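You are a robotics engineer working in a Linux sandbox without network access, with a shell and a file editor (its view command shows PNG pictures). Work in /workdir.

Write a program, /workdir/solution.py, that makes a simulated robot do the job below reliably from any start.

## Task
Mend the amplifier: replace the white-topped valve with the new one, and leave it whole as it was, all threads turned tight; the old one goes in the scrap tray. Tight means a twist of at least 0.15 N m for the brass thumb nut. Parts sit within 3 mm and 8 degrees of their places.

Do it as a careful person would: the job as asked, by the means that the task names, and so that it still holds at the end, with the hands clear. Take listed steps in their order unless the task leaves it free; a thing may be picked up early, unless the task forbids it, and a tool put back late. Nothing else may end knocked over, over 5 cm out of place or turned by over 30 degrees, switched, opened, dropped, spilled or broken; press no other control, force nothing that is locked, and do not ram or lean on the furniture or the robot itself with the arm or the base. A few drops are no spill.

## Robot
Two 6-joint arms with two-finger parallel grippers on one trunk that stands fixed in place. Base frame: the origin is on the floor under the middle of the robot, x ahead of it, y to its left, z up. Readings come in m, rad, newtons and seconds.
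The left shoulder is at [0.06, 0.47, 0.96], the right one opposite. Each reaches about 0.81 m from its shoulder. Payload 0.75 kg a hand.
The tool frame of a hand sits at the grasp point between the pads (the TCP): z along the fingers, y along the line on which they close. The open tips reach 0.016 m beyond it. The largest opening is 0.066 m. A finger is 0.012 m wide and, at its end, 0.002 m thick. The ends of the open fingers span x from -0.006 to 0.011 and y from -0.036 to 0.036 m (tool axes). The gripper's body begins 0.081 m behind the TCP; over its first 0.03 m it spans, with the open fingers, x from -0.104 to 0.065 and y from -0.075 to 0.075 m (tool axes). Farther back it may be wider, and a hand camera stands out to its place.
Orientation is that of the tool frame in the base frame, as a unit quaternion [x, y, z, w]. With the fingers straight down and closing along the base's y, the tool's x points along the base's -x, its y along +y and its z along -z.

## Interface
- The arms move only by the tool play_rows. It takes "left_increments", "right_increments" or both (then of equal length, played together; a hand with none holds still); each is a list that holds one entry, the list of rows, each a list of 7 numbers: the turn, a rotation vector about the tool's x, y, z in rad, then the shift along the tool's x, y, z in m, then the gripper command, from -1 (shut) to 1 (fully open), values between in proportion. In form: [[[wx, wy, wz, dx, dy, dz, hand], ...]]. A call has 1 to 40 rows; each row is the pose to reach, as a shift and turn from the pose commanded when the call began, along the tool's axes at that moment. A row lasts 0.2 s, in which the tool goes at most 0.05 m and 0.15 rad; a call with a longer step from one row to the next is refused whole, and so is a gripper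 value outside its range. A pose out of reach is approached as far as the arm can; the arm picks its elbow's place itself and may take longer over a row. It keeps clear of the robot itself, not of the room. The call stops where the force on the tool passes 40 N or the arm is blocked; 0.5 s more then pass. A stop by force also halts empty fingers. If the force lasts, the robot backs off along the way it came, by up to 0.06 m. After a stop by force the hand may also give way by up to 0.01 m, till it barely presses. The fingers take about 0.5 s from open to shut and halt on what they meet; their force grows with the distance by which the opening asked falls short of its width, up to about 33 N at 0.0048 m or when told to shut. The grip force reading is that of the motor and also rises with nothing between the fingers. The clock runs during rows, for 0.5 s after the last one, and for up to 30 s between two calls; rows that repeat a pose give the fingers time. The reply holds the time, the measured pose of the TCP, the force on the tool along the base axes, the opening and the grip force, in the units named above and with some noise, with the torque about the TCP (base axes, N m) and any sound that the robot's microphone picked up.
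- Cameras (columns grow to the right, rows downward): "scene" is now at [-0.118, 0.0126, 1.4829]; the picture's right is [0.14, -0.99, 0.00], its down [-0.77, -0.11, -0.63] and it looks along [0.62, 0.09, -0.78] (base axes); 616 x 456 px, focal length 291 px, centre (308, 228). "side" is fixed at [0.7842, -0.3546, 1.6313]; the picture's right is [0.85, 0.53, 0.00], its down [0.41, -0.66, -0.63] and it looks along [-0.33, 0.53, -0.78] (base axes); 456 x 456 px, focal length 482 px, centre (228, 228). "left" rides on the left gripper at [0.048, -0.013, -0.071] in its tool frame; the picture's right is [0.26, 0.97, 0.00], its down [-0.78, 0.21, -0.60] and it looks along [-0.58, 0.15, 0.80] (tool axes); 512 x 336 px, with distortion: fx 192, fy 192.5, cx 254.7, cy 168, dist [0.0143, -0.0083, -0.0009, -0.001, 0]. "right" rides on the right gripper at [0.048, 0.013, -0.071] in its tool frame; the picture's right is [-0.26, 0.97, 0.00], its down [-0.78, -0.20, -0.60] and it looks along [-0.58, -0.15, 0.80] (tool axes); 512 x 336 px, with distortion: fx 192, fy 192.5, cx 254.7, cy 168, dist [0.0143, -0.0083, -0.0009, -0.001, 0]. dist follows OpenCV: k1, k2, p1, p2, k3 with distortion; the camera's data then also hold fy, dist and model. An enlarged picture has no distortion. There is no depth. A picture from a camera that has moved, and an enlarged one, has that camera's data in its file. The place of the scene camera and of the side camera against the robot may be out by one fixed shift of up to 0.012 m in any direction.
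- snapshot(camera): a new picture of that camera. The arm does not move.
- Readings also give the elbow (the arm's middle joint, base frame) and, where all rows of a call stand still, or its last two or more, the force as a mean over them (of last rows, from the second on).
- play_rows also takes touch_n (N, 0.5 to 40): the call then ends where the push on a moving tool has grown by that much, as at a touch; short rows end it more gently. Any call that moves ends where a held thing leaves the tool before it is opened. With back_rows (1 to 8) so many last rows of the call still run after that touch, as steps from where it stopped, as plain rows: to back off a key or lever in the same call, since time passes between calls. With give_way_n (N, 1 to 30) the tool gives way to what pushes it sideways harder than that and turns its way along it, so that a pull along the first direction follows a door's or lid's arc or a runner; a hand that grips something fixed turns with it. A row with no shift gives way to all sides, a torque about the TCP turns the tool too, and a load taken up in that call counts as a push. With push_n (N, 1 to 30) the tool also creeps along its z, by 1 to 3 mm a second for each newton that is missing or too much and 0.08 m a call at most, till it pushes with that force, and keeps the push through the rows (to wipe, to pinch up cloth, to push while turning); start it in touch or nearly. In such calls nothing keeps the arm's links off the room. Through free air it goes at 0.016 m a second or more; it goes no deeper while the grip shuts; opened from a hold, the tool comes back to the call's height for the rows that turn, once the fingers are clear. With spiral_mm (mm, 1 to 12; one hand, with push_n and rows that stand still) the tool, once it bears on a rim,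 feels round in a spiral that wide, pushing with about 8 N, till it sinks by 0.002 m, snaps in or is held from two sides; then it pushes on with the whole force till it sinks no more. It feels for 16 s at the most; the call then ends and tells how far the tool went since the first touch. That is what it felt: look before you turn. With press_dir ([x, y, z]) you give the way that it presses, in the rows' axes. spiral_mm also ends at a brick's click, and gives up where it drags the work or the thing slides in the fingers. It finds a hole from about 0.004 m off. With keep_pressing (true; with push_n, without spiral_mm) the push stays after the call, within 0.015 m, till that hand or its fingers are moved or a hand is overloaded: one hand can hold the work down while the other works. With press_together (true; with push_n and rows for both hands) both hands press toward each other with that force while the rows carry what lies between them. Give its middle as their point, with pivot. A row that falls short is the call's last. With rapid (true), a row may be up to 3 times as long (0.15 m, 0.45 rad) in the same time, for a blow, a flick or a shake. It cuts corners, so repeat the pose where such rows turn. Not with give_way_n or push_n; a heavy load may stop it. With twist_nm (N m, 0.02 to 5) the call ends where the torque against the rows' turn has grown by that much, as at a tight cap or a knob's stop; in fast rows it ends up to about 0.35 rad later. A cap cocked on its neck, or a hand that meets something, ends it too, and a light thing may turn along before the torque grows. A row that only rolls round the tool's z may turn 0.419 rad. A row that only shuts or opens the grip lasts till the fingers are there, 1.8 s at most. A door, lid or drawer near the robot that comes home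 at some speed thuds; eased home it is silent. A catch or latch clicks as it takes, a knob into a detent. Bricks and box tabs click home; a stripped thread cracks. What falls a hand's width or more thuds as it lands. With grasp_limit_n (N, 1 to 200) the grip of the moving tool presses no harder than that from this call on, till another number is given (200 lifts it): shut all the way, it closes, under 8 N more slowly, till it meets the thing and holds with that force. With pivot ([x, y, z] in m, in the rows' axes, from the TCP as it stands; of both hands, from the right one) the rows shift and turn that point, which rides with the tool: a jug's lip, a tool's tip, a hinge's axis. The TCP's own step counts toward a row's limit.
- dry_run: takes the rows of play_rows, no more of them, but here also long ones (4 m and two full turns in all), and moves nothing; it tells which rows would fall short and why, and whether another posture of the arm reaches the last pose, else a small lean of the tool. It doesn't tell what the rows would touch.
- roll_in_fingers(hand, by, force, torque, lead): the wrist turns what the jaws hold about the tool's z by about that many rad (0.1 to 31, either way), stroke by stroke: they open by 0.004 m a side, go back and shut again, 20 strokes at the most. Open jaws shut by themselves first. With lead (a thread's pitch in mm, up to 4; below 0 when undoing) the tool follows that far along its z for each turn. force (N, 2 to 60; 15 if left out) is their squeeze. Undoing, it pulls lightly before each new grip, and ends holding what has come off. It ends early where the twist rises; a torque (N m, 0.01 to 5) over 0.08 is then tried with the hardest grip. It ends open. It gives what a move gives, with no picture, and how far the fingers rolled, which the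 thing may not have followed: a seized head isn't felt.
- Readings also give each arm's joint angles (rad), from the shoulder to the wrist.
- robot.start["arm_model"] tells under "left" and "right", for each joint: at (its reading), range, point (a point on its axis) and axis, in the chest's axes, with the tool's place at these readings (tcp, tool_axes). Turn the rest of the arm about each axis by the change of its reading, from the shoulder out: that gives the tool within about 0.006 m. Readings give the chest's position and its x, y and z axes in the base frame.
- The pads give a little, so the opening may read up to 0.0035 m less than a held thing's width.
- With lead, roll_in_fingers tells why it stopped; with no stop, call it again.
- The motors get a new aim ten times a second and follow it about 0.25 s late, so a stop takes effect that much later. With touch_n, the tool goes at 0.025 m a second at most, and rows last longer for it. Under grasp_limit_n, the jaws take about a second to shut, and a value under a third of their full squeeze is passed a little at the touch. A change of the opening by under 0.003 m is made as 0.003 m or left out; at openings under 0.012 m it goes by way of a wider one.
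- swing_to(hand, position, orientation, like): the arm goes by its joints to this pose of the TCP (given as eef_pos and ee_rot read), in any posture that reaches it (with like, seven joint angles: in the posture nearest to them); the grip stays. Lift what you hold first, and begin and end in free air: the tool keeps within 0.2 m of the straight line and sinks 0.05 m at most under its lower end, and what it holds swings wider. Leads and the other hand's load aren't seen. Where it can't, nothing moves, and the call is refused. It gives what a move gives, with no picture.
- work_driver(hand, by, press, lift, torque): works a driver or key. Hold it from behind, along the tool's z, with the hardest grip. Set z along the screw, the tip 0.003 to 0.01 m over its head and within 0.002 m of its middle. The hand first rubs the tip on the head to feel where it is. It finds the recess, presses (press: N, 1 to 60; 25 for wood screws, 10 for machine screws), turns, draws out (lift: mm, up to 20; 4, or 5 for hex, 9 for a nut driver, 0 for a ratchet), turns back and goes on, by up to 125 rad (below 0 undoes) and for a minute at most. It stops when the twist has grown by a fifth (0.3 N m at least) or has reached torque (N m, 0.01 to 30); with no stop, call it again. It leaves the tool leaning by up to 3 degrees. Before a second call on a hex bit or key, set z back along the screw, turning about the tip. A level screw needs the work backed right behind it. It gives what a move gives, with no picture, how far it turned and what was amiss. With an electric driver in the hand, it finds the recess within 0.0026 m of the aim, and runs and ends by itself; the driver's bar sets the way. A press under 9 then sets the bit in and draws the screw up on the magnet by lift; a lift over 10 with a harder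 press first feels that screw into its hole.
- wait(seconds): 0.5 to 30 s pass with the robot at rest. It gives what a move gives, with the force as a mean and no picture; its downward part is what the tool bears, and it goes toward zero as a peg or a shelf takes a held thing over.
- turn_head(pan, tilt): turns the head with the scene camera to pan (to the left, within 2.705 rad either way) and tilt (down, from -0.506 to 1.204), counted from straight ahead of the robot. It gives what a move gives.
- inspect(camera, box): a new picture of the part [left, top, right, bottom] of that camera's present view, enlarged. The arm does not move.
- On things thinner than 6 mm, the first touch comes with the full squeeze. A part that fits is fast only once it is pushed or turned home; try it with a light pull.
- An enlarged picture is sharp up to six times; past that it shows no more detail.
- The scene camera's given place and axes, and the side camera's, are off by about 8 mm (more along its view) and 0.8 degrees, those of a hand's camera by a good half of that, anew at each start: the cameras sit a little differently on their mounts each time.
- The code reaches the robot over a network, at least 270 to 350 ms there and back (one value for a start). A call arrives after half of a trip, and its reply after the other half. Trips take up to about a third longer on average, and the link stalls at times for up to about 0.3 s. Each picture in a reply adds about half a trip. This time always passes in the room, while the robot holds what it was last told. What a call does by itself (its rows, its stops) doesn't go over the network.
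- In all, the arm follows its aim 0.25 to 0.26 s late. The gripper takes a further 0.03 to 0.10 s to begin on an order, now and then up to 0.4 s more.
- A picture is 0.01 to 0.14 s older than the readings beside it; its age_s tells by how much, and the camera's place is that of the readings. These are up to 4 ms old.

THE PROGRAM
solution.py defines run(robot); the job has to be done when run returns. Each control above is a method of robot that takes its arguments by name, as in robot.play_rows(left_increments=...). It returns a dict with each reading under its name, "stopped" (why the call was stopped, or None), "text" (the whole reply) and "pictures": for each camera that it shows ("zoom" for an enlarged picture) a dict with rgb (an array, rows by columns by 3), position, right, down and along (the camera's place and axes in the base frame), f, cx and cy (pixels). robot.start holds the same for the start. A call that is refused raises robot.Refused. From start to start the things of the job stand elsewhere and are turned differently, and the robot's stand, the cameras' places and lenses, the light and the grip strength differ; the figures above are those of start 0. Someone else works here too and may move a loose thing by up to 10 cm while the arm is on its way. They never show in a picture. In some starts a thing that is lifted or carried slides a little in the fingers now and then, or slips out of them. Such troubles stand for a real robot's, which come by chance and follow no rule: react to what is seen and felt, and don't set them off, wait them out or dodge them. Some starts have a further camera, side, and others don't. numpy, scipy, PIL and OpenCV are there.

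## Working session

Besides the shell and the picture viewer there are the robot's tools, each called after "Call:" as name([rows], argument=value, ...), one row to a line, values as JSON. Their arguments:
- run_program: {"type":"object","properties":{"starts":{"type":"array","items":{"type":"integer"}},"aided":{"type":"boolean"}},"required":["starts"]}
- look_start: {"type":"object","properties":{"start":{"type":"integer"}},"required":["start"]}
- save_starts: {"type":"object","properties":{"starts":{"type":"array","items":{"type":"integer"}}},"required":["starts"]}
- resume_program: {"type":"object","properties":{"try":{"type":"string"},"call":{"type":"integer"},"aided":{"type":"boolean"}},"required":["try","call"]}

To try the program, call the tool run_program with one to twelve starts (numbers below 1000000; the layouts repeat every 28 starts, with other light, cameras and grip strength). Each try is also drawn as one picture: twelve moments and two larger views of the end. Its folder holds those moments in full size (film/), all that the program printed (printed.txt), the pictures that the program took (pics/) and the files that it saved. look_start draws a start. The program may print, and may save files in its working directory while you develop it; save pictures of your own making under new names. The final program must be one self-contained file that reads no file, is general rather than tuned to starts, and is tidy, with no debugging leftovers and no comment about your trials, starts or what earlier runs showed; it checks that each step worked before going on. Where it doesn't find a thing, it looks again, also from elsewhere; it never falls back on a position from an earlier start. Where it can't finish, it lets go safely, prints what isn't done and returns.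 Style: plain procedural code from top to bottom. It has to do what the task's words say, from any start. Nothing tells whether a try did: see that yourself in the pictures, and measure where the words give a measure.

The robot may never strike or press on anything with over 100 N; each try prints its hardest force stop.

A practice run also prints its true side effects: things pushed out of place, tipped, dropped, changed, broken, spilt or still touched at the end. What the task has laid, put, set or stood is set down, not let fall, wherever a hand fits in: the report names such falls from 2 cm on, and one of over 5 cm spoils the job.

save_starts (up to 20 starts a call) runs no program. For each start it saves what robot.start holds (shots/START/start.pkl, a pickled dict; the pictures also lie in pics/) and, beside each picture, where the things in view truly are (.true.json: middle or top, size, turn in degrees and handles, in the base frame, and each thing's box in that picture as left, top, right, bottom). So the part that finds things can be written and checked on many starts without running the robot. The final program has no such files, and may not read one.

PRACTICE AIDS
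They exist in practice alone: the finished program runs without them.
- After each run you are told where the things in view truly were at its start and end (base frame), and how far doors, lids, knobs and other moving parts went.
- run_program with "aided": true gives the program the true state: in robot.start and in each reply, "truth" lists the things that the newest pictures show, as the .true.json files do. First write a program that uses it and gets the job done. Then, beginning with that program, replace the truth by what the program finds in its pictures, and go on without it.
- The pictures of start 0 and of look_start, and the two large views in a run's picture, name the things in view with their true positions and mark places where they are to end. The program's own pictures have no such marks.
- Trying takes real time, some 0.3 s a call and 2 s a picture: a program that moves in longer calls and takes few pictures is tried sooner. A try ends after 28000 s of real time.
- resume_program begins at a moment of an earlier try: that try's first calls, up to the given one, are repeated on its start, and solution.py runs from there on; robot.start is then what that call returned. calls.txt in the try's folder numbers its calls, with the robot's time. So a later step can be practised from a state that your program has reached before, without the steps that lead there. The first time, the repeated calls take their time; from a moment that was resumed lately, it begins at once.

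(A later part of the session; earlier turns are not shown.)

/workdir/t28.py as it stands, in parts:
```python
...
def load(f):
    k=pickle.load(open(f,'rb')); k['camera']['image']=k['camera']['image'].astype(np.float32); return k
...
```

Call:
run_program(starts=[42,51], aided=true)

```text
start 42: the program ran to its end; ended at 798 s after 479 calls; force stops 0; side effects: none; picture: runs/054_start42/film.png
truly, at the start (base frame, m): retainer bar middle [0.43, 0.09, 0.928], turned -90.0 degrees; valve middle [0.43, 0.122, 0.882], turned -90.0 degrees; valve middle [0.503, -0.16, 0.807], turned 165.0 degrees; brass thumb nut middle [0.43, 0.175, 0.939], turned -90.0 degrees; brass thumb nut middle [0.43, 0.005, 0.939], turned -90.0 degrees; white-topped valve middle [0.43, 0.058, 0.882], turned -90.0 degrees; scrap top [0.4, -0.12, 0.796], turned -90.0 degrees; amplifier chassis middle [0.464, 0.09, 0.865], turned -90.0 degrees; scrap tray middle [0.4, -0.12, 0.807], turned -90.0 degrees; service work board middle [0.46, 0.08, 0.793], turned -90.0 degrees
truly, at the end (base frame, m): retainer bar middle [0.428, 0.089, 0.928], turned -90.0 degrees; valve middle [0.427, 0.121, 0.882], turned -90.0 degrees; valve middle [0.502, -0.158, 0.807], turned 80.0 degrees; brass thumb nut middle [0.522, 0.286, 0.799], turned -113.0 degrees; brass thumb nut middle [0.428, 0.004, 0.939], turned -121.0 degrees; white-topped valve middle [0.428, 0.057, 0.882], turned -90.0 degrees; scrap top [0.399, -0.119, 0.796], turned -90.0 degrees; amplifier chassis middle [0.462, 0.09, 0.865], turned -90.0 degrees; service work board middle [0.46, 0.08, 0.793], turned -90.0 degrees; scrap tray middle [0.399, -0.119, 0.807], turned -90.0 degrees; cavity cover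 middle [0.753, 0.14, 0.932], turned -90.0 degrees; yellow guitar plug middle [0.659, -0.175, 0.787], turned 62.0 degrees; job sheet middle [0.45, -0.415, 0.781], its own corners [[0.365, -0.382, 0.78], [0.391, -0.484, 0.781], [0.534, -0.448, 0.78], [0.509, -0.346, 0.78]], 100% lying open; lithium cell middle [0.65, -0.28, 0.819], turned -10.0 degrees; lithium cell middle [0.65, -0.34, 0.819], turned 30.0 degrees
truly, parts that move: guitar blend knob turns from 0 (shut) to 300 (open) degrees: 300 at the start, 300 to 300 on the way, 300 at the end

start 51: the program ran to its end; ended at 783 s after 465 calls; force stops 0; side effects: none; picture: runs/054_start51/film.png
truly, at the start (base frame, m): retainer bar middle [0.38, 0.04, 0.928], turned -90.0 degrees; valve middle [0.38, 0.072, 0.882], turned -90.0 degrees; valve middle [0.56, -0.193, 0.795], turned 173.0 degrees; brass thumb nut middle [0.38, 0.125, 0.939], turned -90.0 degrees; brass thumb nut middle [0.38, -0.045, 0.939], turned -90.0 degrees; white-topped valve middle [0.38, 0.008, 0.882], turned -90.0 degrees; scrap top [0.35, -0.17, 0.796], turned -90.0 degrees; amplifier chassis middle [0.414, 0.04, 0.865], turned -90.0 degrees; scrap tray middle [0.35, -0.17, 0.807], turned -90.0 degrees; service work board middle [0.41, 0.03, 0.793], turned -90.0 degrees
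truly, at the end (base frame, m): retainer bar middle [0.375, 0.037, 0.928], turned -88.0 degrees; valve middle [0.374, 0.068, 0.882], turned -88.0 degrees; valve middle [0.56, -0.193, 0.795], turned 173.0 degrees; brass thumb nut middle [0.474, 0.235, 0.799], turned -113.0 degrees; brass thumb nut middle [0.378, -0.048, 0.939], turned -118.0 degrees; white-topped valve middle [0.376, 0.004, 0.882], turned -88.0 degrees; scrap top [0.349, -0.17, 0.796], turned -90.0 degrees; amplifier chassis middle [0.409, 0.037, 0.865], turned -88.0 degrees; service work board middle [0.41, 0.03, 0.793], turned -90.0 degrees; scrap tray middle [0.349, -0.17, 0.807], turned -90.0 degrees; cavity cover middle [0.703, 0.09, 0.932], turned -90.0 degrees; yellow guitar plug middle [0.609, -0.225, 0.787], turned 62.0 degrees; job sheet middle [0.4, -0.465, 0.781], its own corners [[0.315, -0.432, 0.78], [0.341, -0.534, 0.781], [0.484, -0.498, 0.78], [0.459, -0.396, 0.78]], 100% lying open; lithium cell middle [0.6, -0.33, 0.819], turned -10.0 degrees; lithium cell middle [0.6, -0.39, 0.819], turned 30.0 degrees; mixing cup middle [0.57, -0.5, 0.808], turned -90.0 degrees
```

```bash
cd /workdir && grep -h "posture\|quick\|TROUBLE\|CRASH" runs/054_start*/log.txt; cat > t33.py <<'EOF'
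import pickle, sys, numpy as np, cv2
from itertools import groupby
ims = []
for d in sys.argv[1:]:
    rows = pickle.load(open(d + '/rows.pkl', 'rb'))
    W = 1500; im = np.full((420, W, 3), 255, np.uint8); x = 0; dx = (W - 20) / len(rows)
    def Y(v, lo, hi, top, h): return int(top + h - (v - lo) / (hi - lo) * h)
    for v in (-0.3, 0, 0.3, 0.6): cv2.line(im, (0, Y(v, -.6, .7, 150, 170)), (W, Y(v, -.6, .7, 150, 170)), (200, 200, 200), 1); cv2.putText(im, str(v), (0, Y(v, -.6, .7, 150, 170)), 0, .35, (0, 0, 0))
    for v in (-120, -90, -60): cv2.line(im, (0, Y(v, -140, 60, 10, 135)), (W, Y(v, -140, 60, 10, 135)), (200, 200, 200), 1); cv2.putText(im, str(v), (0, Y(v, -140, 60, 10, 135)), 0, .35, (0, 0, 0))
    for tag, g in groupby(rows, key=lambda r: r['tag']):
        g = list(g); xs = [int(20 + (x + k) * dx) for k in range(len(g))]; x += len(g)
        cv2.line(im, (xs[0] - 2, 0), (xs[0] - 2, 420), (220, 220, 220), 1); cv2.putText(im, tag, (xs[0], 10), 0, .4, (0, 0, 0))
        yaw = [(r['nut'][0] + 150) % 360 - 150 if r['nut'] else np.nan for r in g]
        for vals, lo, hi, top, h, c in ((np.clip(yaw, -140, 60), -140, 60, 10, 135, (255, 0, 0)), ([r['tw'] for r in g], -.6, .7, 150, 170, (0, 0, 255)), ([r['w'] for r in g], .0215, .0245, 330, 85, (0, 140, 0))):
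            cv2.polylines(im, [np.array([(a, Y(v, lo, hi, top, h)) for a, v in zip(xs, vals) if v == v], np.int32)], False, c, 1, cv2.LINE_AA)
        print(d[-7:], tag, 'nut %d -> %d' % (yaw[0], yaw[-1]), 'hand %d' % (g[-1]['hand'] - g[0]['hand']), 'ff %.0f' % g[1]['ff'], 'tw %.2f..%.2f' % (min(r['tw'] for r in g), max(r['tw'] for r in g)), 'wvar %.1f' % (np.abs(np.diff([r['w'] for r in g])).sum() * 1e3), 'tilt', max(r['nut'][1] for r in g if r['nut']), g[-1]['heard'])
    ims.append(im)
cv2.imwrite('v/m.png', np.vstack(ims))
EOF
python3 t33.py runs/054_start42 runs/054_start51
```

```text
[16 t26] posture [ 25.     -51.2596] [  0.     -38.3085]
[479 t797] quick 3
[17 t27] posture [ 30.     -58.2971] [  0.     -47.2356]
[465 t783] quick 3
start42 Au0 nut -89 -> -1 hand 86 ff 33 tw -0.08..0.11 wvar 0.2 tilt 0 
start42 Au1 nut 0 -> 90 hand 87 ff 33 tw -0.03..0.08 wvar 0.2 tilt 0 
start42 Au2 nut 90 -> 181 hand 88 ff 33 tw -0.08..0.13 wvar 0.2 tilt 0 
start42 At0 nut 181 -> 98 hand -87 ff 33 tw -0.09..0.07 wvar 0.3 tilt 0 
start42 At1 nut 98 -> 22 hand -86 ff 33 tw -0.07..0.11 wvar 1.0 tilt 0 
start42 At2 nut 21 -> -65 hand -85 ff 32 tw -0.08..0.09 wvar 0.2 tilt 0 
start42 At3 nut -70 -> 207 hand -84 ff 33 tw -0.11..0.22 wvar 0.2 tilt 0 
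start42 At4 nut 207 -> 206 hand -81 ff 33 tw -0.11..0.39 wvar 5.8 tilt 0 
start42 At5 nut 206 -> 207 hand -84 ff 33 tw -0.15..0.35 wvar 26.6 tilt 0 
start42 At6 nut 207 -> 206 hand -81 ff 33 tw -0.15..0.37 wvar 6.0 tilt 0 
start42 left nut -90 -> -55 hand 35 ff 33 tw -0.17..-0.02 wvar 0.0 tilt 0 
start42 Bu0 nut 206 -> -82 hand 86 ff 33 tw -0.19..-0.00 wvar 1.6 tilt 0 
start42 Bu1 nut -79 -> 9 hand 87 ff 33 tw -0.04..0.11 wvar 0.0 tilt 0 
start42 Bu2 nut 11 -> 100 hand 87 ff 33 tw -0.03..0.15 wvar 0.0 tilt 0 
start42 Bt0 nut 99 -> 19 hand -89 ff 33 tw -0.17..-0.01 wvar 1.0 tilt 0 
start42 Bt1 nut 19 -> -69 hand -87 ff 33 tw -0.08..0.05 wvar 0.2 tilt 0 
start42 Bt2 nut -69 -> -112 hand -84 ff 33 tw -0.13..0.44 wvar 3.4 tilt 0 
start42 Bt3 nut -112 -> -114 hand -80 ff 33 tw -0.09..0.49 wvar 6.9 tilt 0 
start42 Bt4 nut -114 -> -117 hand -81 ff 33 tw -0.23..0.43 wvar 28.1 tilt 0 
start42 Bt5 nut -116 -> -119 hand -81 ff 33 tw -0.16..0.44 wvar 8.6 tilt 0 
start42 Bt6 nut -119 -> -121 hand -82 ff 33 tw -0.17..0.45 wvar 6.3 tilt 0 
start51 Au0 nut -88 -> 3 hand 89 ff 33 tw -0.09..0.08 wvar 0.0 tilt 0 
start51 Au1 nut 5 -> 94 hand 88 ff 33 tw -0.08..0.11 wvar 0.4 tilt 0 
start51 Au2 nut 95 -> 184 hand 87 ff 33 tw 0.02..0.12 wvar 0.0 tilt 0 
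start51 At0 nut 184 -> 105 hand -86 ff 33 tw -0.03..0.11 wvar 0.8 tilt 0 
start51 At1 nut 104 -> 14 hand -89 ff 33 tw -0.15..0.06 wvar 0.0 tilt 0 
start51 At2 nut 13 -> -79 hand -91 ff 33 tw -0.11..0.02 wvar 0.4 tilt 0 
start51 At3 nut -79 -> -110 hand -79 ff 33 tw -0.24..0.40 wvar 3.8 tilt 0 
start51 At4 nut -111 -> -111 hand -84 ff 33 tw -0.02..0.37 wvar 27.4 tilt 0 
start51 At5 nut -111 -> -122 hand -83 ff 33 tw -0.10..0.31 wvar 5.6 tilt 0 
start51 At6 nut -122 -> -127 hand -81 ff 34 tw -0.10..0.43 wvar 9.2 tilt 0 
start51 left nut -88 -> -53 hand 34 ff 33 tw -0.13..-0.02 wvar 0.0 tilt 0 
start51 Bu0 nut -127 -> -41 hand 89 ff 33 tw -0.30..0.14 wvar 0.0 tilt 0 
start51 Bu1 nut -40 -> 50 hand 88 ff 33 tw -0.08..0.15 wvar 0.0 tilt 0 
start51 Bu2 nut 50 -> 138 hand 87 ff 33 tw -0.10..0.07 wvar 0.4 tilt 0 
start51 Bt0 nut 137 -> 61 hand -85 ff 33 tw -0.11..0.07 wvar 1.2 tilt 0 
start51 Bt1 nut 59 -> -30 hand -88 ff 33 tw -0.08..0.11 wvar 0.4 tilt 0 
start51 Bt2 nut -31 -> -111 hand -83 ff 33 tw -0.05..0.40 wvar 1.2 tilt 0 
start51 Bt3 nut -111 -> -114 hand -83 ff 33 tw -0.17..0.47 wvar 4.8 tilt 0 
start51 Bt4 nut -114 -> -116 hand -82 ff 33 tw -0.18..0.34 wvar 5.6 tilt 0 
start51 Bt5 nut -116 -> -117 hand -83 ff 33 tw -0.12..0.32 wvar 27.4 tilt 0 
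start51 Bt6 nut -117 -> -118 hand -83 ff 33 tw -0.09..0.33 wvar 27.4 tilt 0 
```

```bash
cd /workdir && ls src && wc -l src/*.py && cat src/e_nuts.py
```

```text
a_base.py
b_vision.py
c_motion.py
d_things.py
e_nuts.py
f_valves.py
g_run.py
  268 src/a_base.py
  193 src/b_vision.py
  495 src/c_motion.py
  235 src/d_things.py
  383 src/e_nuts.py
  247 src/f_valves.py
   97 src/g_run.py
 1918 total


# ---------------------------------------------------------------- the thumb nuts

def stud_point(side, height=0.0):
    """The middle of a nut's top when it stands that high over the bar."""
    return on_amplifier(0, side * STUD_Y, BAR_TOP + NUT_HEIGHT + height)[:3, 3]


def nut_grip(top, lean, yaw, offset=0.0035):
    """The tool holding a nut; offset is how far the nut lies off the wrist's axis, toward the fingers' middle."""
    axes = rotation(UP * yaw) @ rotation((0, -lean, 0)) @ DOWN
    return frame(top - 0.0055 * UP - axes @ (offset, 0, 0.0115), axes)


def nut_posture(arm, top):
    """Lean and yaw for turning a nut: upright enough to roll the wrist, or else leaning for short strokes."""
    yaw = heading(outward(arm, top))
    for lean in np.radians(np.arange(43)):
        stroke_end, allowance = (0, 0.005) if lean < ROLLING_LEAN else (SHORT_STROKE, -0.002)
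        if norm(apply(nut_grip(top, lean, yaw + stroke_end), (0, 0, -0.2)) - arm["shoulder"]) <= WRIST_REACH + allowance:
            return lean, yaw
    raise Trouble("a nut is out of reach")


def swing(arm, centre, angle, free=False):
    """Turns the whole hand about the upright through centre; a positive angle undoes a nut."""
    path, start, count = [read_joints(arm)], true_pose(arm), int(abs(angle) / 0.12) + 1
    for share in np.arange(1, count + 1) / count:
        path.append(true_joints_for(arm, turned_about(start, UP * angle * share, centre), path[-1]))
    return follow(arm, path, free)


def start_stroke(arm, top, way, rolling):
    """Brings the open fingers round a nut, wound back for a stroke: way 1 undoes it, way -1 does it up."""
    lean, yaw = nut_posture(arm, top)
    open_hand(arm, 0.038)
    if rolling:
        roll_to(arm, -way * ROLL_LIMIT)
        grip = nut_grip(top, lean, yaw, 0.0) @ spin(way * ROLL_LIMIT)
    else:
        grip = nut_grip(top, lean, yaw - way * SHORT_STROKE)
        if abs(read_joints(arm)[5]) > 1.5:
            roll_to(arm, -way * SHORT_STROKE)
        swing(arm, top, wrap(heading(grip[:3, 1]) - heading(true_pose(arm)[:3, 1])), True)
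    move(arm, grip, 0.01, 0.0012, 0.002)


def go_to_nut(arm, nut):
    """Brings the open hand over a nut that is on its stud."""
    side, height = nut["side"], min(nut["height"], THREAD)
    open_hand(arm, 0.05)
    approach(arm, nut_grip(stud_point(side), *nut_posture(arm, stud_point(side))), (0, 0.06 * side, BAR_TOP))
    nut["pose"] = frame(stud_point(side, height))
    if sight(arm, nut) is None:
        world["nuts"].discard(side)
        raise Trouble("a nut is no longer on its stud")


def grip_on_stud(arm, force):
    if shut_hand(arm, force) < 0.018:
        raise Trouble("the fingers missed a nut")


def stroke(arm, nut, way, force):
    """Turns the nut on a stud by one stroke; returns how far that carries it along the thread."""
    top = stud_point(nut["side"], min(nut["height"], THREAD))
    rolling = nut_posture(arm, top)[0] < ROLLING_LEAN
    start_stroke(arm, top, way, rolling)
    grip_on_stud(arm, force)
    if rolling:
        roll_to(arm, way * ROLL_LIMIT)
    else:
        swing(arm, top, 2 * way * SHORT_STROKE)
    return PITCH * (ROLL_LIMIT if rolling else SHORT_STROKE) / np.pi


def comes_along(arm, nut):
    """Lifts the nut that is gripped on its stud, and takes a firm hold of it if it follows.

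    The lightly shut fingers slide off a nut that the thread still holds.
    """
    side, start = nut["side"], true_pose(arm)
    top = stud_point(side, min(nut["height"], THREAD))
    world["nuts"].add(side)
    arm["thing"], risen = None, 0.0
    for extra in (0, 0, 0.005, 0.01, 0.015):
        if risen < 0.017:
            risen += nudge(arm, (0.022 + extra - risen) * UP)
    play(arm, [arm["aim"]] * 4)
    log('comes along?', np.round(risen * 1e3), reading(arm, 'width'))  #DEV
    if risen < 0.017 or reading(arm, "width") < 0.018:
        return False
    world["nuts"].discard(side)
    arm["thing"], arm["held"] = nut, inv(start) @ frame(top)
    shut_hand(arm, FIRM_GRIP)
    measure_hold(arm)
    return True


def sits_on_stud(arm, nut):
    """Finds a nut that was lost, and tells whether it has stayed on its stud."""
    if nut["lost"]:
        find(arm, nut)
    if arm["thing"] is nut or nut["pose"][2, 3] < on_amplifier(z=BAR_TOP)[2, 3]:
        return False
    sighted_place(arm, (0, 0.06 * nut["side"], BAR_TOP))
    if sight(arm, nut) is None or nut["pose"][2, 2] < 0.9 or norm((middle_of(nut) - stud_point(nut["side"]))[:2]) > 0.005:
        return False
    nut["height"] = THREAD
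    return True


def suits_stud(lean, needed):
    return -0.15 < lean - needed < 0.33


def nut_grips(arm, nut, misses):
    """An upright nut is gripped with the lean that its stud needs, any other from as near its top side as can be."""
    axis, top = nut["pose"][:3, 2], apply(nut["pose"], (0, 0, -NUT_HEIGHT / 2)) + NUT_HEIGHT / 2 * UP
    if axis[2] > 0.9:
        needed = nut_posture(arm, stud_point(nut["side"]))[0]
        return [(abs(yaw) + abs(lean - needed) + 4 * (not suits_stud(lean, needed)), nut_grip(top, lean, yaw))
                for yaw in ALL_ROUND for lean in needed + np.radians(np.arange(-63, 43, 7)) if abs(lean) < 0.75]
    yaws = ALL_ROUND if axis[2] < -0.9 else heading(axis) + np.array([0, np.pi])
    grips = [nut_grip(top, lean, yaw) for yaw in yaws for lean in np.radians(np.arange(-40, 46, 5))]
    return [(4 * grip[:3, 2] @ axis + 0.2 * grip[0, 0], grip) for grip in grips]


def lean_on_nut(arm):
    """How far the hand would lean if it held its nut upright."""
    return np.arctan2(-arm["held"][0, 2], -arm["held"][2, 2])


def park_nut(arm):
    """Sets the held nut on the board: upright if the hand can lean that far, else on its rim, else upside down.

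    On its rim, it is the easier to right the more its top faces the robot.
    """
    lean, options = lean_on_nut(arm), []
    if -0.2 < lean < 0.8:
        spots = [PARKING_X + NUT_SPACING / 2 * arm["thing"]["side"]]
    else:
        spots = [-0.04, -0.015, 0.01, 0.035]
    tilts = [(quarter * np.pi / 2 + off, 4 * abs(quarter) + 4 * abs(off)) for quarter in range(-2, 3)
             for off in 0.08 * (np.arange(-2, 3) if quarter else np.arange(-6, 7))]
    for x in spots:
        top = on_amplifier(x, PARKING_Y, BOARD_TOP + NUT_HEIGHT)[:3, 3]
        for yaw in ALL_ROUND:
            upright = holding(arm, top, yaw)
            for tilt, cost in tilts:
                cost += 5 * x + 0.2 * abs(yaw) + abs(np.sin(yaw)) + np.sin(tilt) * np.cos(yaw)
                if abs(wrap(lean - tilt)) < 0.85:
                    options.append((cost, turned_about(upright, upright[:3, 1] * tilt, top - 0.004 * UP)))
    set_down(arm, choose(arm, options, 0.035), 0.012)


def pick_up_nut(arm, nut):
    """Picks up a nut, and sets it down for a new grip until it is right side up in a hand that leans as its stud needs."""
    needed = nut_posture(arm, stud_point(nut["side"]))[0]
    for _ in range(6):
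        pick_up(arm, nut, nut_grips, FIRM_GRIP)
        log('lean on nut', np.round(np.degrees([lean_on_nut(arm), needed])))  #DEV
        if suits_stud(lean_on_nut(arm), needed):
            return
        park_nut(arm)
    raise Trouble("a nut does not come right side up")


def unscrew(arm, nut):
    """Undoes a nut stroke by stroke; near the thread's end it is let go only when it will not lift off."""
    go_to_nut(arm, nut)
    while nut["height"] < 2 * THREAD:
        nut["height"] += stroke(arm, nut, 1, LIGHT_GRIP if nut["height"] else FULL_GRIP)
        if nut["height"] > THREAD - 0.0007 and comes_along(arm, nut):
            return
    raise Trouble("a nut does not come off")


def take_off_nut(side):
    arm, nut = world["left"], world["nut"][side]
    if side in world["nuts"] or sits_on_stud(arm, nut):
        unscrew(arm, nut)
    pick_up_nut(arm, nut)
    park_nut(arm)
    if sight(arm, nut) is None or nut["pose"][2, 2] < 0.9:
        raise Trouble("a nut does not stand where it was set down")


def twist(arm):
    """The torque with which a nut resists being done up, as the wrist's motor feels it."""
    axis = true_pose(arm)[:3, 2]
    return np.dot(reading(arm, "torque"), axis) / axis[2]


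def start_thread(arm, nut):
    """Sets the held nut on its stud and turns it until the thread holds it."""
    side = nut["side"]
    yaw = nut_posture(arm, stud_point(side))[1] + SHORT_STROKE
    for _ in range(5):
        approach(arm, holding(arm, stud_point(side, THREAD), yaw), (0, 0.07 * side, BAR_TOP))
        measure_hold(arm)
        move(arm, holding(arm, stud_point(side, THREAD + 0.009), yaw), 0.005, 0.0008)
        advance(arm, holding(arm, stud_point(side, THREAD - 0.008), yaw))
        log('on stud', np.round(((true_pose(arm) @ arm['held'])[:3, 3] - stud_point(side)) * 1e3, 1))  #DEV
        swing(arm, stud_point(side), -2 * SHORT_STROKE)
        shut_hand(arm, LIGHT_GRIP)
        nut["height"] = THREAD - 0.0003
        if not comes_along(arm, nut):
            return
    raise Trouble("a nut does not catch its thread")


def tighten(arm, nut):
    """Turns a nut in small steps until it resists with the tightening torque."""
    top = stud_point(nut["side"])
    start_stroke(arm, top, -1, False)
    friction = np.mean([twist(arm) for _ in range(4) if not swing(arm, top, -0.03)] or [0.0])
    log('friction', friction)  #DEV
    for _ in range(10):
        start_stroke(arm, top, -1, False)
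        grip_on_stud(arm, FULL_GRIP)
        turned, felt = 0.0, [0.0]
        while turned < 2 * SHORT_STROKE - 0.1 and reading(arm, "width") > 0.0205:
            step = 0.15 if felt[-1] < 0.1 else 0.04
            swing(arm, top, -step)
            turned += step
            felt.append(twist(arm) - friction)
            if np.mean(felt[-2:]) > TIGHTENING_TORQUE:
                log('felt', np.round(felt, 2), reading(arm, 'width'))  #DEV
                return
        log('felt', np.round(felt, 2), reading(arm, 'width'))  #DEV
    raise Trouble("a nut does not come tight")


def put_on_nut(side):
    arm, nut = world["left"], world["nut"][side]
    if side in world["nuts"]:
        go_to_nut(arm, nut)
    elif sits_on_stud(arm, nut):
        go_to_nut(arm, nut)
        nut["height"] -= stroke(arm, nut, -1, LIGHT_GRIP)
        comes_along(arm, nut)
    if side not in world["nuts"]:
        pick_up_nut(arm, nut)
        start_thread(arm, nut)
        checkpoint(f'started{side}')  #DEV
    step = 0.0
    while nut["height"] > step + 0.0001:
        step = stroke(arm, nut, -1, LIGHT_GRIP)
        nut["height"] -= step
    checkpoint(f'rundown{side}')  #DEV
    tighten(arm, nut)
    open_hand(arm, 0.04)
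    move(arm, within_reach(arm, raised(true_pose(arm), 0.035)), 0.015)


# ---------------------------------------------------------------- the retainer bar

def bar_grip(depth=DEEP_BAR_GRIP, lean=0.0, station=0.0):
    """The tool across the bar, in the bar's frame, with the camera toward its y and the tips that deep below its top."""
    axes = rotation(UP * -np.pi / 2) @ rotation((0, -lean, 0)) @ DOWN
    return frame((0, station, -depth) - axes @ (0.0035, 0, FINGER_TIP), axes)


def rolled(pose, angle):
    """The bar's pose, turned about its long middle line."""
    return pose @ turned_about(np.eye(4), (0, angle, 0), -BAR_THICKNESS / 2 * UP)


def bar_grips(arm, bar, misses):
    """The bar is gripped by its edges, as deep as there is room, unless it stands on one of them."""
    on_edge = abs(bar["pose"][2, 0]) > 0.7
    bar["width"] = BAR_THICKNESS - 0.001 if on_edge else BAR_WIDTH - 0.0025
    quarters, depths = ((-1, 1), [(0.0, 0)]) if on_edge else ((0, 2), [(DEEP_BAR_GRIP, 0), (0.0125, 0.7), (SHALLOW_BAR_GRIP, 1.5)])
    options = []
    for quarter in quarters:
        for askew in (0, -0.25, 0.25, -0.5, 0.5):
            for flip in (0, np.pi):
                pose = rolled(bar["pose"], quarter * np.pi / 2 + askew) @ spin(flip)
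                for station in (0, -0.012, 0.012, -0.06, 0.06, -0.075, 0.075):
                    for lean in (0, 0.2, -0.2, 0.4, -0.4, 0.65, -0.65):
                        for depth, cost in depths:
                            grip = pose @ bar_grip(depth, lean, station)
                            cost += abs(lean) + flip / 2 + 5 * abs(askew) + 50 * abs(station) + 3 * grip[2, 2]
                            if grip[2, 2] < -0.65:
                                options.append((cost, grip))
    return options


def holds_bar_squarely(arm):
    held = arm["held"]
    return held[2, 2] < -0.9 and abs(held[1, 2]) < 0.15 and abs(held[0, 3]) < 0.022


def lay_bar_down(arm):
    """Lays the bar on the front of the board, as flat as the hand's hold on it allows."""
    options = []
    for flip in (0, np.pi):
        for about in np.radians(np.arange(-180, 180, 10)):
            for pitch in (0, -0.1, 0.1, -0.2, 0.2):
                rest = rolled(on_amplifier(-0.062, 0.165) @ spin(flip) @ frame(axes=rotation((pitch, 0, 0))), about)
                pose = rest @ inv(arm["held"])
                pose[2, 3] = on_amplifier(z=BOARD_TOP)[2, 3] + hang(arm, pose)
                if pose[2, 2] < -0.65 and abs(rest[2, 0]) < 0.9:
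                    options.append((3 * abs(rest[2, 0]) + 8 * abs(pitch) + 0.1 * flip, pose))
    set_down(arm, choose(arm, options, arm["thing"]["width"] + 0.018))
    world["bar"]["lost"] = True


def park_bar(arm):
    """Lays the bar across the two parked nuts, which leaves room for a deep grip."""
    near, far = (middle_of(world["nut"][side]) for side in (-1, 1))
    if not holds_bar_squarely(arm) or abs(norm(far - near) - NUT_SPACING) > 0.012:
        lay_bar_down(arm)
        return
    rest = frame((near + far) / 2) @ spin(heading(far - near) + np.pi / 2)
    rest[2, 3] = on_amplifier(z=BOARD_TOP + NUT_HEIGHT + BAR_THICKNESS)[2, 3]
    set_down(arm, min((rest @ spin(flip) @ inv(arm["held"]) for flip in (0, np.pi)), key=lambda pose: pose[0, 0]))


def pick_up_bar(arm):
    """Picks up the bar, and lays it down for a new grip until it is held squarely."""
    for _ in range(4):
        pick_up(arm, world["bar"], bar_grips, FULL_GRIP)
        if holds_bar_squarely(arm):
            return
        lay_bar_down(arm)
    raise Trouble("the bar sits badly in the hand")


def lift_bar(arm):
    """Lifts the gripped bar along its studs, centred and levelled anew for each step; returns whether it came clear."""
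    for _ in range(9):
        measure_hold(arm)
        pose = inv(on_amplifier(z=BAR_TOP)) @ true_pose(arm) @ arm["held"]
        lowest = pose[2, 3] - STUD_Y * abs(pose[2, 1])
        log('bar ends', np.round(difference(pose, np.eye(4)) * [1e3, 1e3, 1e3, 57, 57, 57], 1), np.round(lowest * 1e3, 1))  #DEV
        if lowest > STUD_LENGTH + 0.003:
            return True
        if not holds_bar_squarely(arm) or abs(arm["held"][0, 2]) > 0.17:
            break
        advance(arm, on_amplifier(z=BAR_TOP + max(lowest, 0) + 0.008) @ inv(arm["held"]), UP)
    return False


def take_off_bar():
    arm, bar = world["left"], world["bar"]
    if world["bar on"]:
        open_hand(arm, 0.056)
        move(arm, approach(arm, on_amplifier(z=BAR_TOP) @ bar_grip(), (0, 0, BAR_TOP)), 0.01, 0.001, 0.001)
        bar.update(pose=on_amplifier(z=BAR_TOP), lost=False)
        if not take_hold(arm, bar, FULL_GRIP):
            raise Trouble("the bar was not gripped")
        if not lift_bar(arm):
            advance(arm, on_amplifier(z=BAR_TOP - 0.008) @ inv(arm["held"]))
            let_go(arm)
            raise Trouble("the bar caught on a stud and was set back")
        world["bar on"] = False
        checkpoint('barheld')  #DEV
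    pick_up(arm, bar, bar_grips, FULL_GRIP)
    park_bar(arm)


def put_on_bar():
    """Lowers the bar onto its studs; where it stops on them it is lifted and tried a little aside."""
    arm = world["left"]
    pick_up_bar(arm)
    approach(arm, on_amplifier(z=BAR_TOP + 0.003) @ inv(arm["held"]), (0, 0, BAR_TOP))
    for x, y in SEEKING:
        measure_hold(arm)
        move(arm, on_amplifier(x, y, BAR_TOP + 0.026) @ inv(arm["held"]), 0.01, 0.0008)
        advance(arm, on_amplifier(x, y, BAR_TOP - 0.008) @ inv(arm["held"]))
        measure_hold(arm)
        off = difference(true_pose(arm) @ arm["held"], on_amplifier(z=BAR_TOP))
        log('bar', np.round(off * [1e3, 1e3, 1e3, 57, 57, 57], 1))  #DEV
        if abs(off[2]) < 0.0035 and norm(off[3:5]) < 0.05:
            let_go(arm)
            world["bar on"] = True
            return
        nudge(arm, (0.03 - off[2]) * UP)
        sighted_place(arm, (0, 0, BAR_TOP))
    raise Trouble("the bar does not go onto its studs")
```

```bash
cd /workdir && cat e20.py && cat t33.py && cat build.py
```

```text
def nut_yaw(side):
    top = stud_point(side)
    def pick(r):
        ts = [t for t in r.get('truth', []) if 'nut' in t['name'] and norm(np.array(t['centre'])[:2] - top[:2]) < 0.03]
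        return (ts[0]['yaw'], ts[0]['tilt']) if ts else None
    quick = pick(world['reply'])
    if DEV.get('quick', 0) >= 3 and quick: return quick
    slow = pick(world['robot'].inspect(camera='left', box=[200, 150, 330, 280]))
    if quick and slow and abs(quick[0] - slow[0]) < 1.5 and abs(slow[0] - DEV.get('lastyaw', slow[0])) > 3: DEV['quick'] = DEV.get('quick', 0) + 1
    if slow: DEV['lastyaw'] = slow[0]
    return slow
def rec(arm, side, tag):
    p = true_pose(arm)
    DEV.setdefault('rows', []).append(dict(tag=tag, hand=np.degrees(heading(p[:3, 1])), nut=nut_yaw(side), tw=twist(arm), w=reading(arm, 'width'), ff=reading(arm, 'finger_force'), T=reading(arm, 'torque'), F=reading(arm, 'force'), pose=p, top=stud_point(side), heard=world['heard']))
    pickle.dump(DEV['rows'], open('rows.pkl', 'wb'))
def sweep(arm, side, way, tag, n=13, step=0.12, lift=0.0):
    top = stud_point(side, lift)
    start_stroke(arm, top, way, False)
    grip_on_stud(arm, FULL_GRIP); rec(arm, side, tag)
    for _ in range(n):
        swing(arm, top, way * step); rec(arm, side, tag)
def trial(arm, name, lift):
    nut = world['nut'][-1]
    go_to_nut(arm, nut)
    for k in range(3): sweep(arm, -1, 1, f'{name}u{k}', lift=lift)
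    for k in range(7): sweep(arm, -1, -1, f'{name}t{k}', lift=lift)
    open_hand(arm, 0.04); move(arm, within_reach(arm, raised(true_pose(arm), 0.035)), 0.015)
def run(robot):
    set_up(robot); list_things()
    work(STEPS[:2])
    arm = world['left']
    log('posture', np.degrees(nut_posture(arm, stud_point(-1))), np.degrees(nut_posture(arm, stud_point(1))))
    attempt(trial, arm, 'A', 0.0)
    go_to_nut(arm, world['nut'][1])
    sweep(arm, 1, 1, 'left', 12, 0.06)
    open_hand(arm, 0.04); move(arm, within_reach(arm, raised(true_pose(arm), 0.035)), 0.015)
    work(STEPS[2:3])
    attempt(trial, arm, 'B', 0.0)
    log('quick', DEV.get('quick'))
import pickle, sys, numpy as np, cv2
from itertools import groupby
ims = []
for d in sys.argv[1:]:
    rows = pickle.load(open(d + '/rows.pkl', 'rb'))
    W = 1500; im = np.full((420, W, 3), 255, np.uint8); x = 0; dx = (W - 20) / len(rows)
    def Y(v, lo, hi, top, h): return int(top + h - (v - lo) / (hi - lo) * h)
    for v in (-0.3, 0, 0.3, 0.6): cv2.line(im, (0, Y(v, -.6, .7, 150, 170)), (W, Y(v, -.6, .7, 150, 170)), (200, 200, 200), 1); cv2.putText(im, str(v), (0, Y(v, -.6, .7, 150, 170)), 0, .35, (0, 0, 0))
    for v in (-120, -90, -60): cv2.line(im, (0, Y(v, -140, 60, 10, 135)), (W, Y(v, -140, 60, 10, 135)), (200, 200, 200), 1); cv2.putText(im, str(v), (0, Y(v, -140, 60, 10, 135)), 0, .35, (0, 0, 0))
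    for tag, g in groupby(rows, key=lambda r: r['tag']):
        g = list(g); xs = [int(20 + (x + k) * dx) for k in range(len(g))]; x += len(g)
        cv2.line(im, (xs[0] - 2, 0), (xs[0] - 2, 420), (220, 220, 220), 1); cv2.putText(im, tag, (xs[0], 10), 0, .4, (0, 0, 0))
        yaw = [(r['nut'][0] + 150) % 360 - 150 if r['nut'] else np.nan for r in g]
        for vals, lo, hi, top, h, c in ((np.clip(yaw, -140, 60), -140, 60, 10, 135, (255, 0, 0)), ([r['tw'] for r in g], -.6, .7, 150, 170, (0, 0, 255)), ([r['w'] for r in g], .0215, .0245, 330, 85, (0, 140, 0))):
            cv2.polylines(im, [np.array([(a, Y(v, lo, hi, top, h)) for a, v in zip(xs, vals) if v == v], np.int32)], False, c, 1, cv2.LINE_AA)
        print(d[-7:], tag, 'nut %d -> %d' % (yaw[0], yaw[-1]), 'hand %d' % (g[-1]['hand'] - g[0]['hand']), 'ff %.0f' % g[1]['ff'], 'tw %.2f..%.2f' % (min(r['tw'] for r in g), max(r['tw'] for r in g)), 'wvar %.1f' % (np.abs(np.diff([r['w'] for r in g])).sum() * 1e3), 'tilt', max(r['nut'][1] for r in g if r['nut']), g[-1]['heard'])
    ims.append(im)
cv2.imwrite('v/m.png', np.vstack(ims))
import sys,glob,re
src=''.join(open(f).read() for f in sorted(glob.glob('/workdir/src/*.py')))
WRAP='''
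_run = run
def run(robot):
    import traceback
    try: _run(Counted(robot))
    except Exception: log('CRASH', traceback.format_exc()[-900:]); print('crash')
'''
if sys.argv[1]=='final':
    src=''.join(l for l in src.splitlines(True) if not l.rstrip().endswith('#DEV'))
    open('/workdir/solution.py','w').write(src.rstrip()+'\n')
else:
    dev=open('/workdir/dev.py').read()
    open('/workdir/devlib.py','w').write(src+dev)
    if sys.argv[1]!='lib': open('/workdir/solution.py','w').write(src+dev+(open(sys.argv[1]).read() if sys.argv[1]!='dev' else '')+WRAP)
# undefined-name check
import builtins,symtable
code=open('/workdir/devlib.py' if sys.argv[1]=='lib' else '/workdir/solution.py').read()
top=symtable.symtable(code,'s','exec'); known={s.get_name() for s in top.get_symbols() if s.is_assigned() or s.is_imported() or s.is_namespace()}|set(dir(builtins))
def walk(t):
    for s in t.get_symbols():
        if s.is_referenced() and s.is_global() and s.get_name() not in known: print('UNDEFINED',s.get_name(),'in',t.get_name())
    for c in t.get_children(): walk(c)
walk(top)
# arity check
import ast
tree=ast.parse(code); defs={n.name:n for n in tree.body if isinstance(n,ast.FunctionDef)}
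for n in ast.walk(tree):
    if isinstance(n,ast.Call) and isinstance(n.func,ast.Name) and n.func.id in defs and not any(isinstance(a,ast.Starred) for a in n.args):
        a=defs[n.func.id].args; names=[x.arg for x in a.args]; need=names[:len(names)-len(a.defaults)]
        given=set(names[:len(n.args)])|{k.arg for k in n.keywords}
        if set(need)-given or (len(n.args)>len(names) and not a.vararg) or (not a.kwarg and {k.arg for k in n.keywords}-set(names)-{None}): print('ARITY',n.func.id,'line',n.lineno)
```

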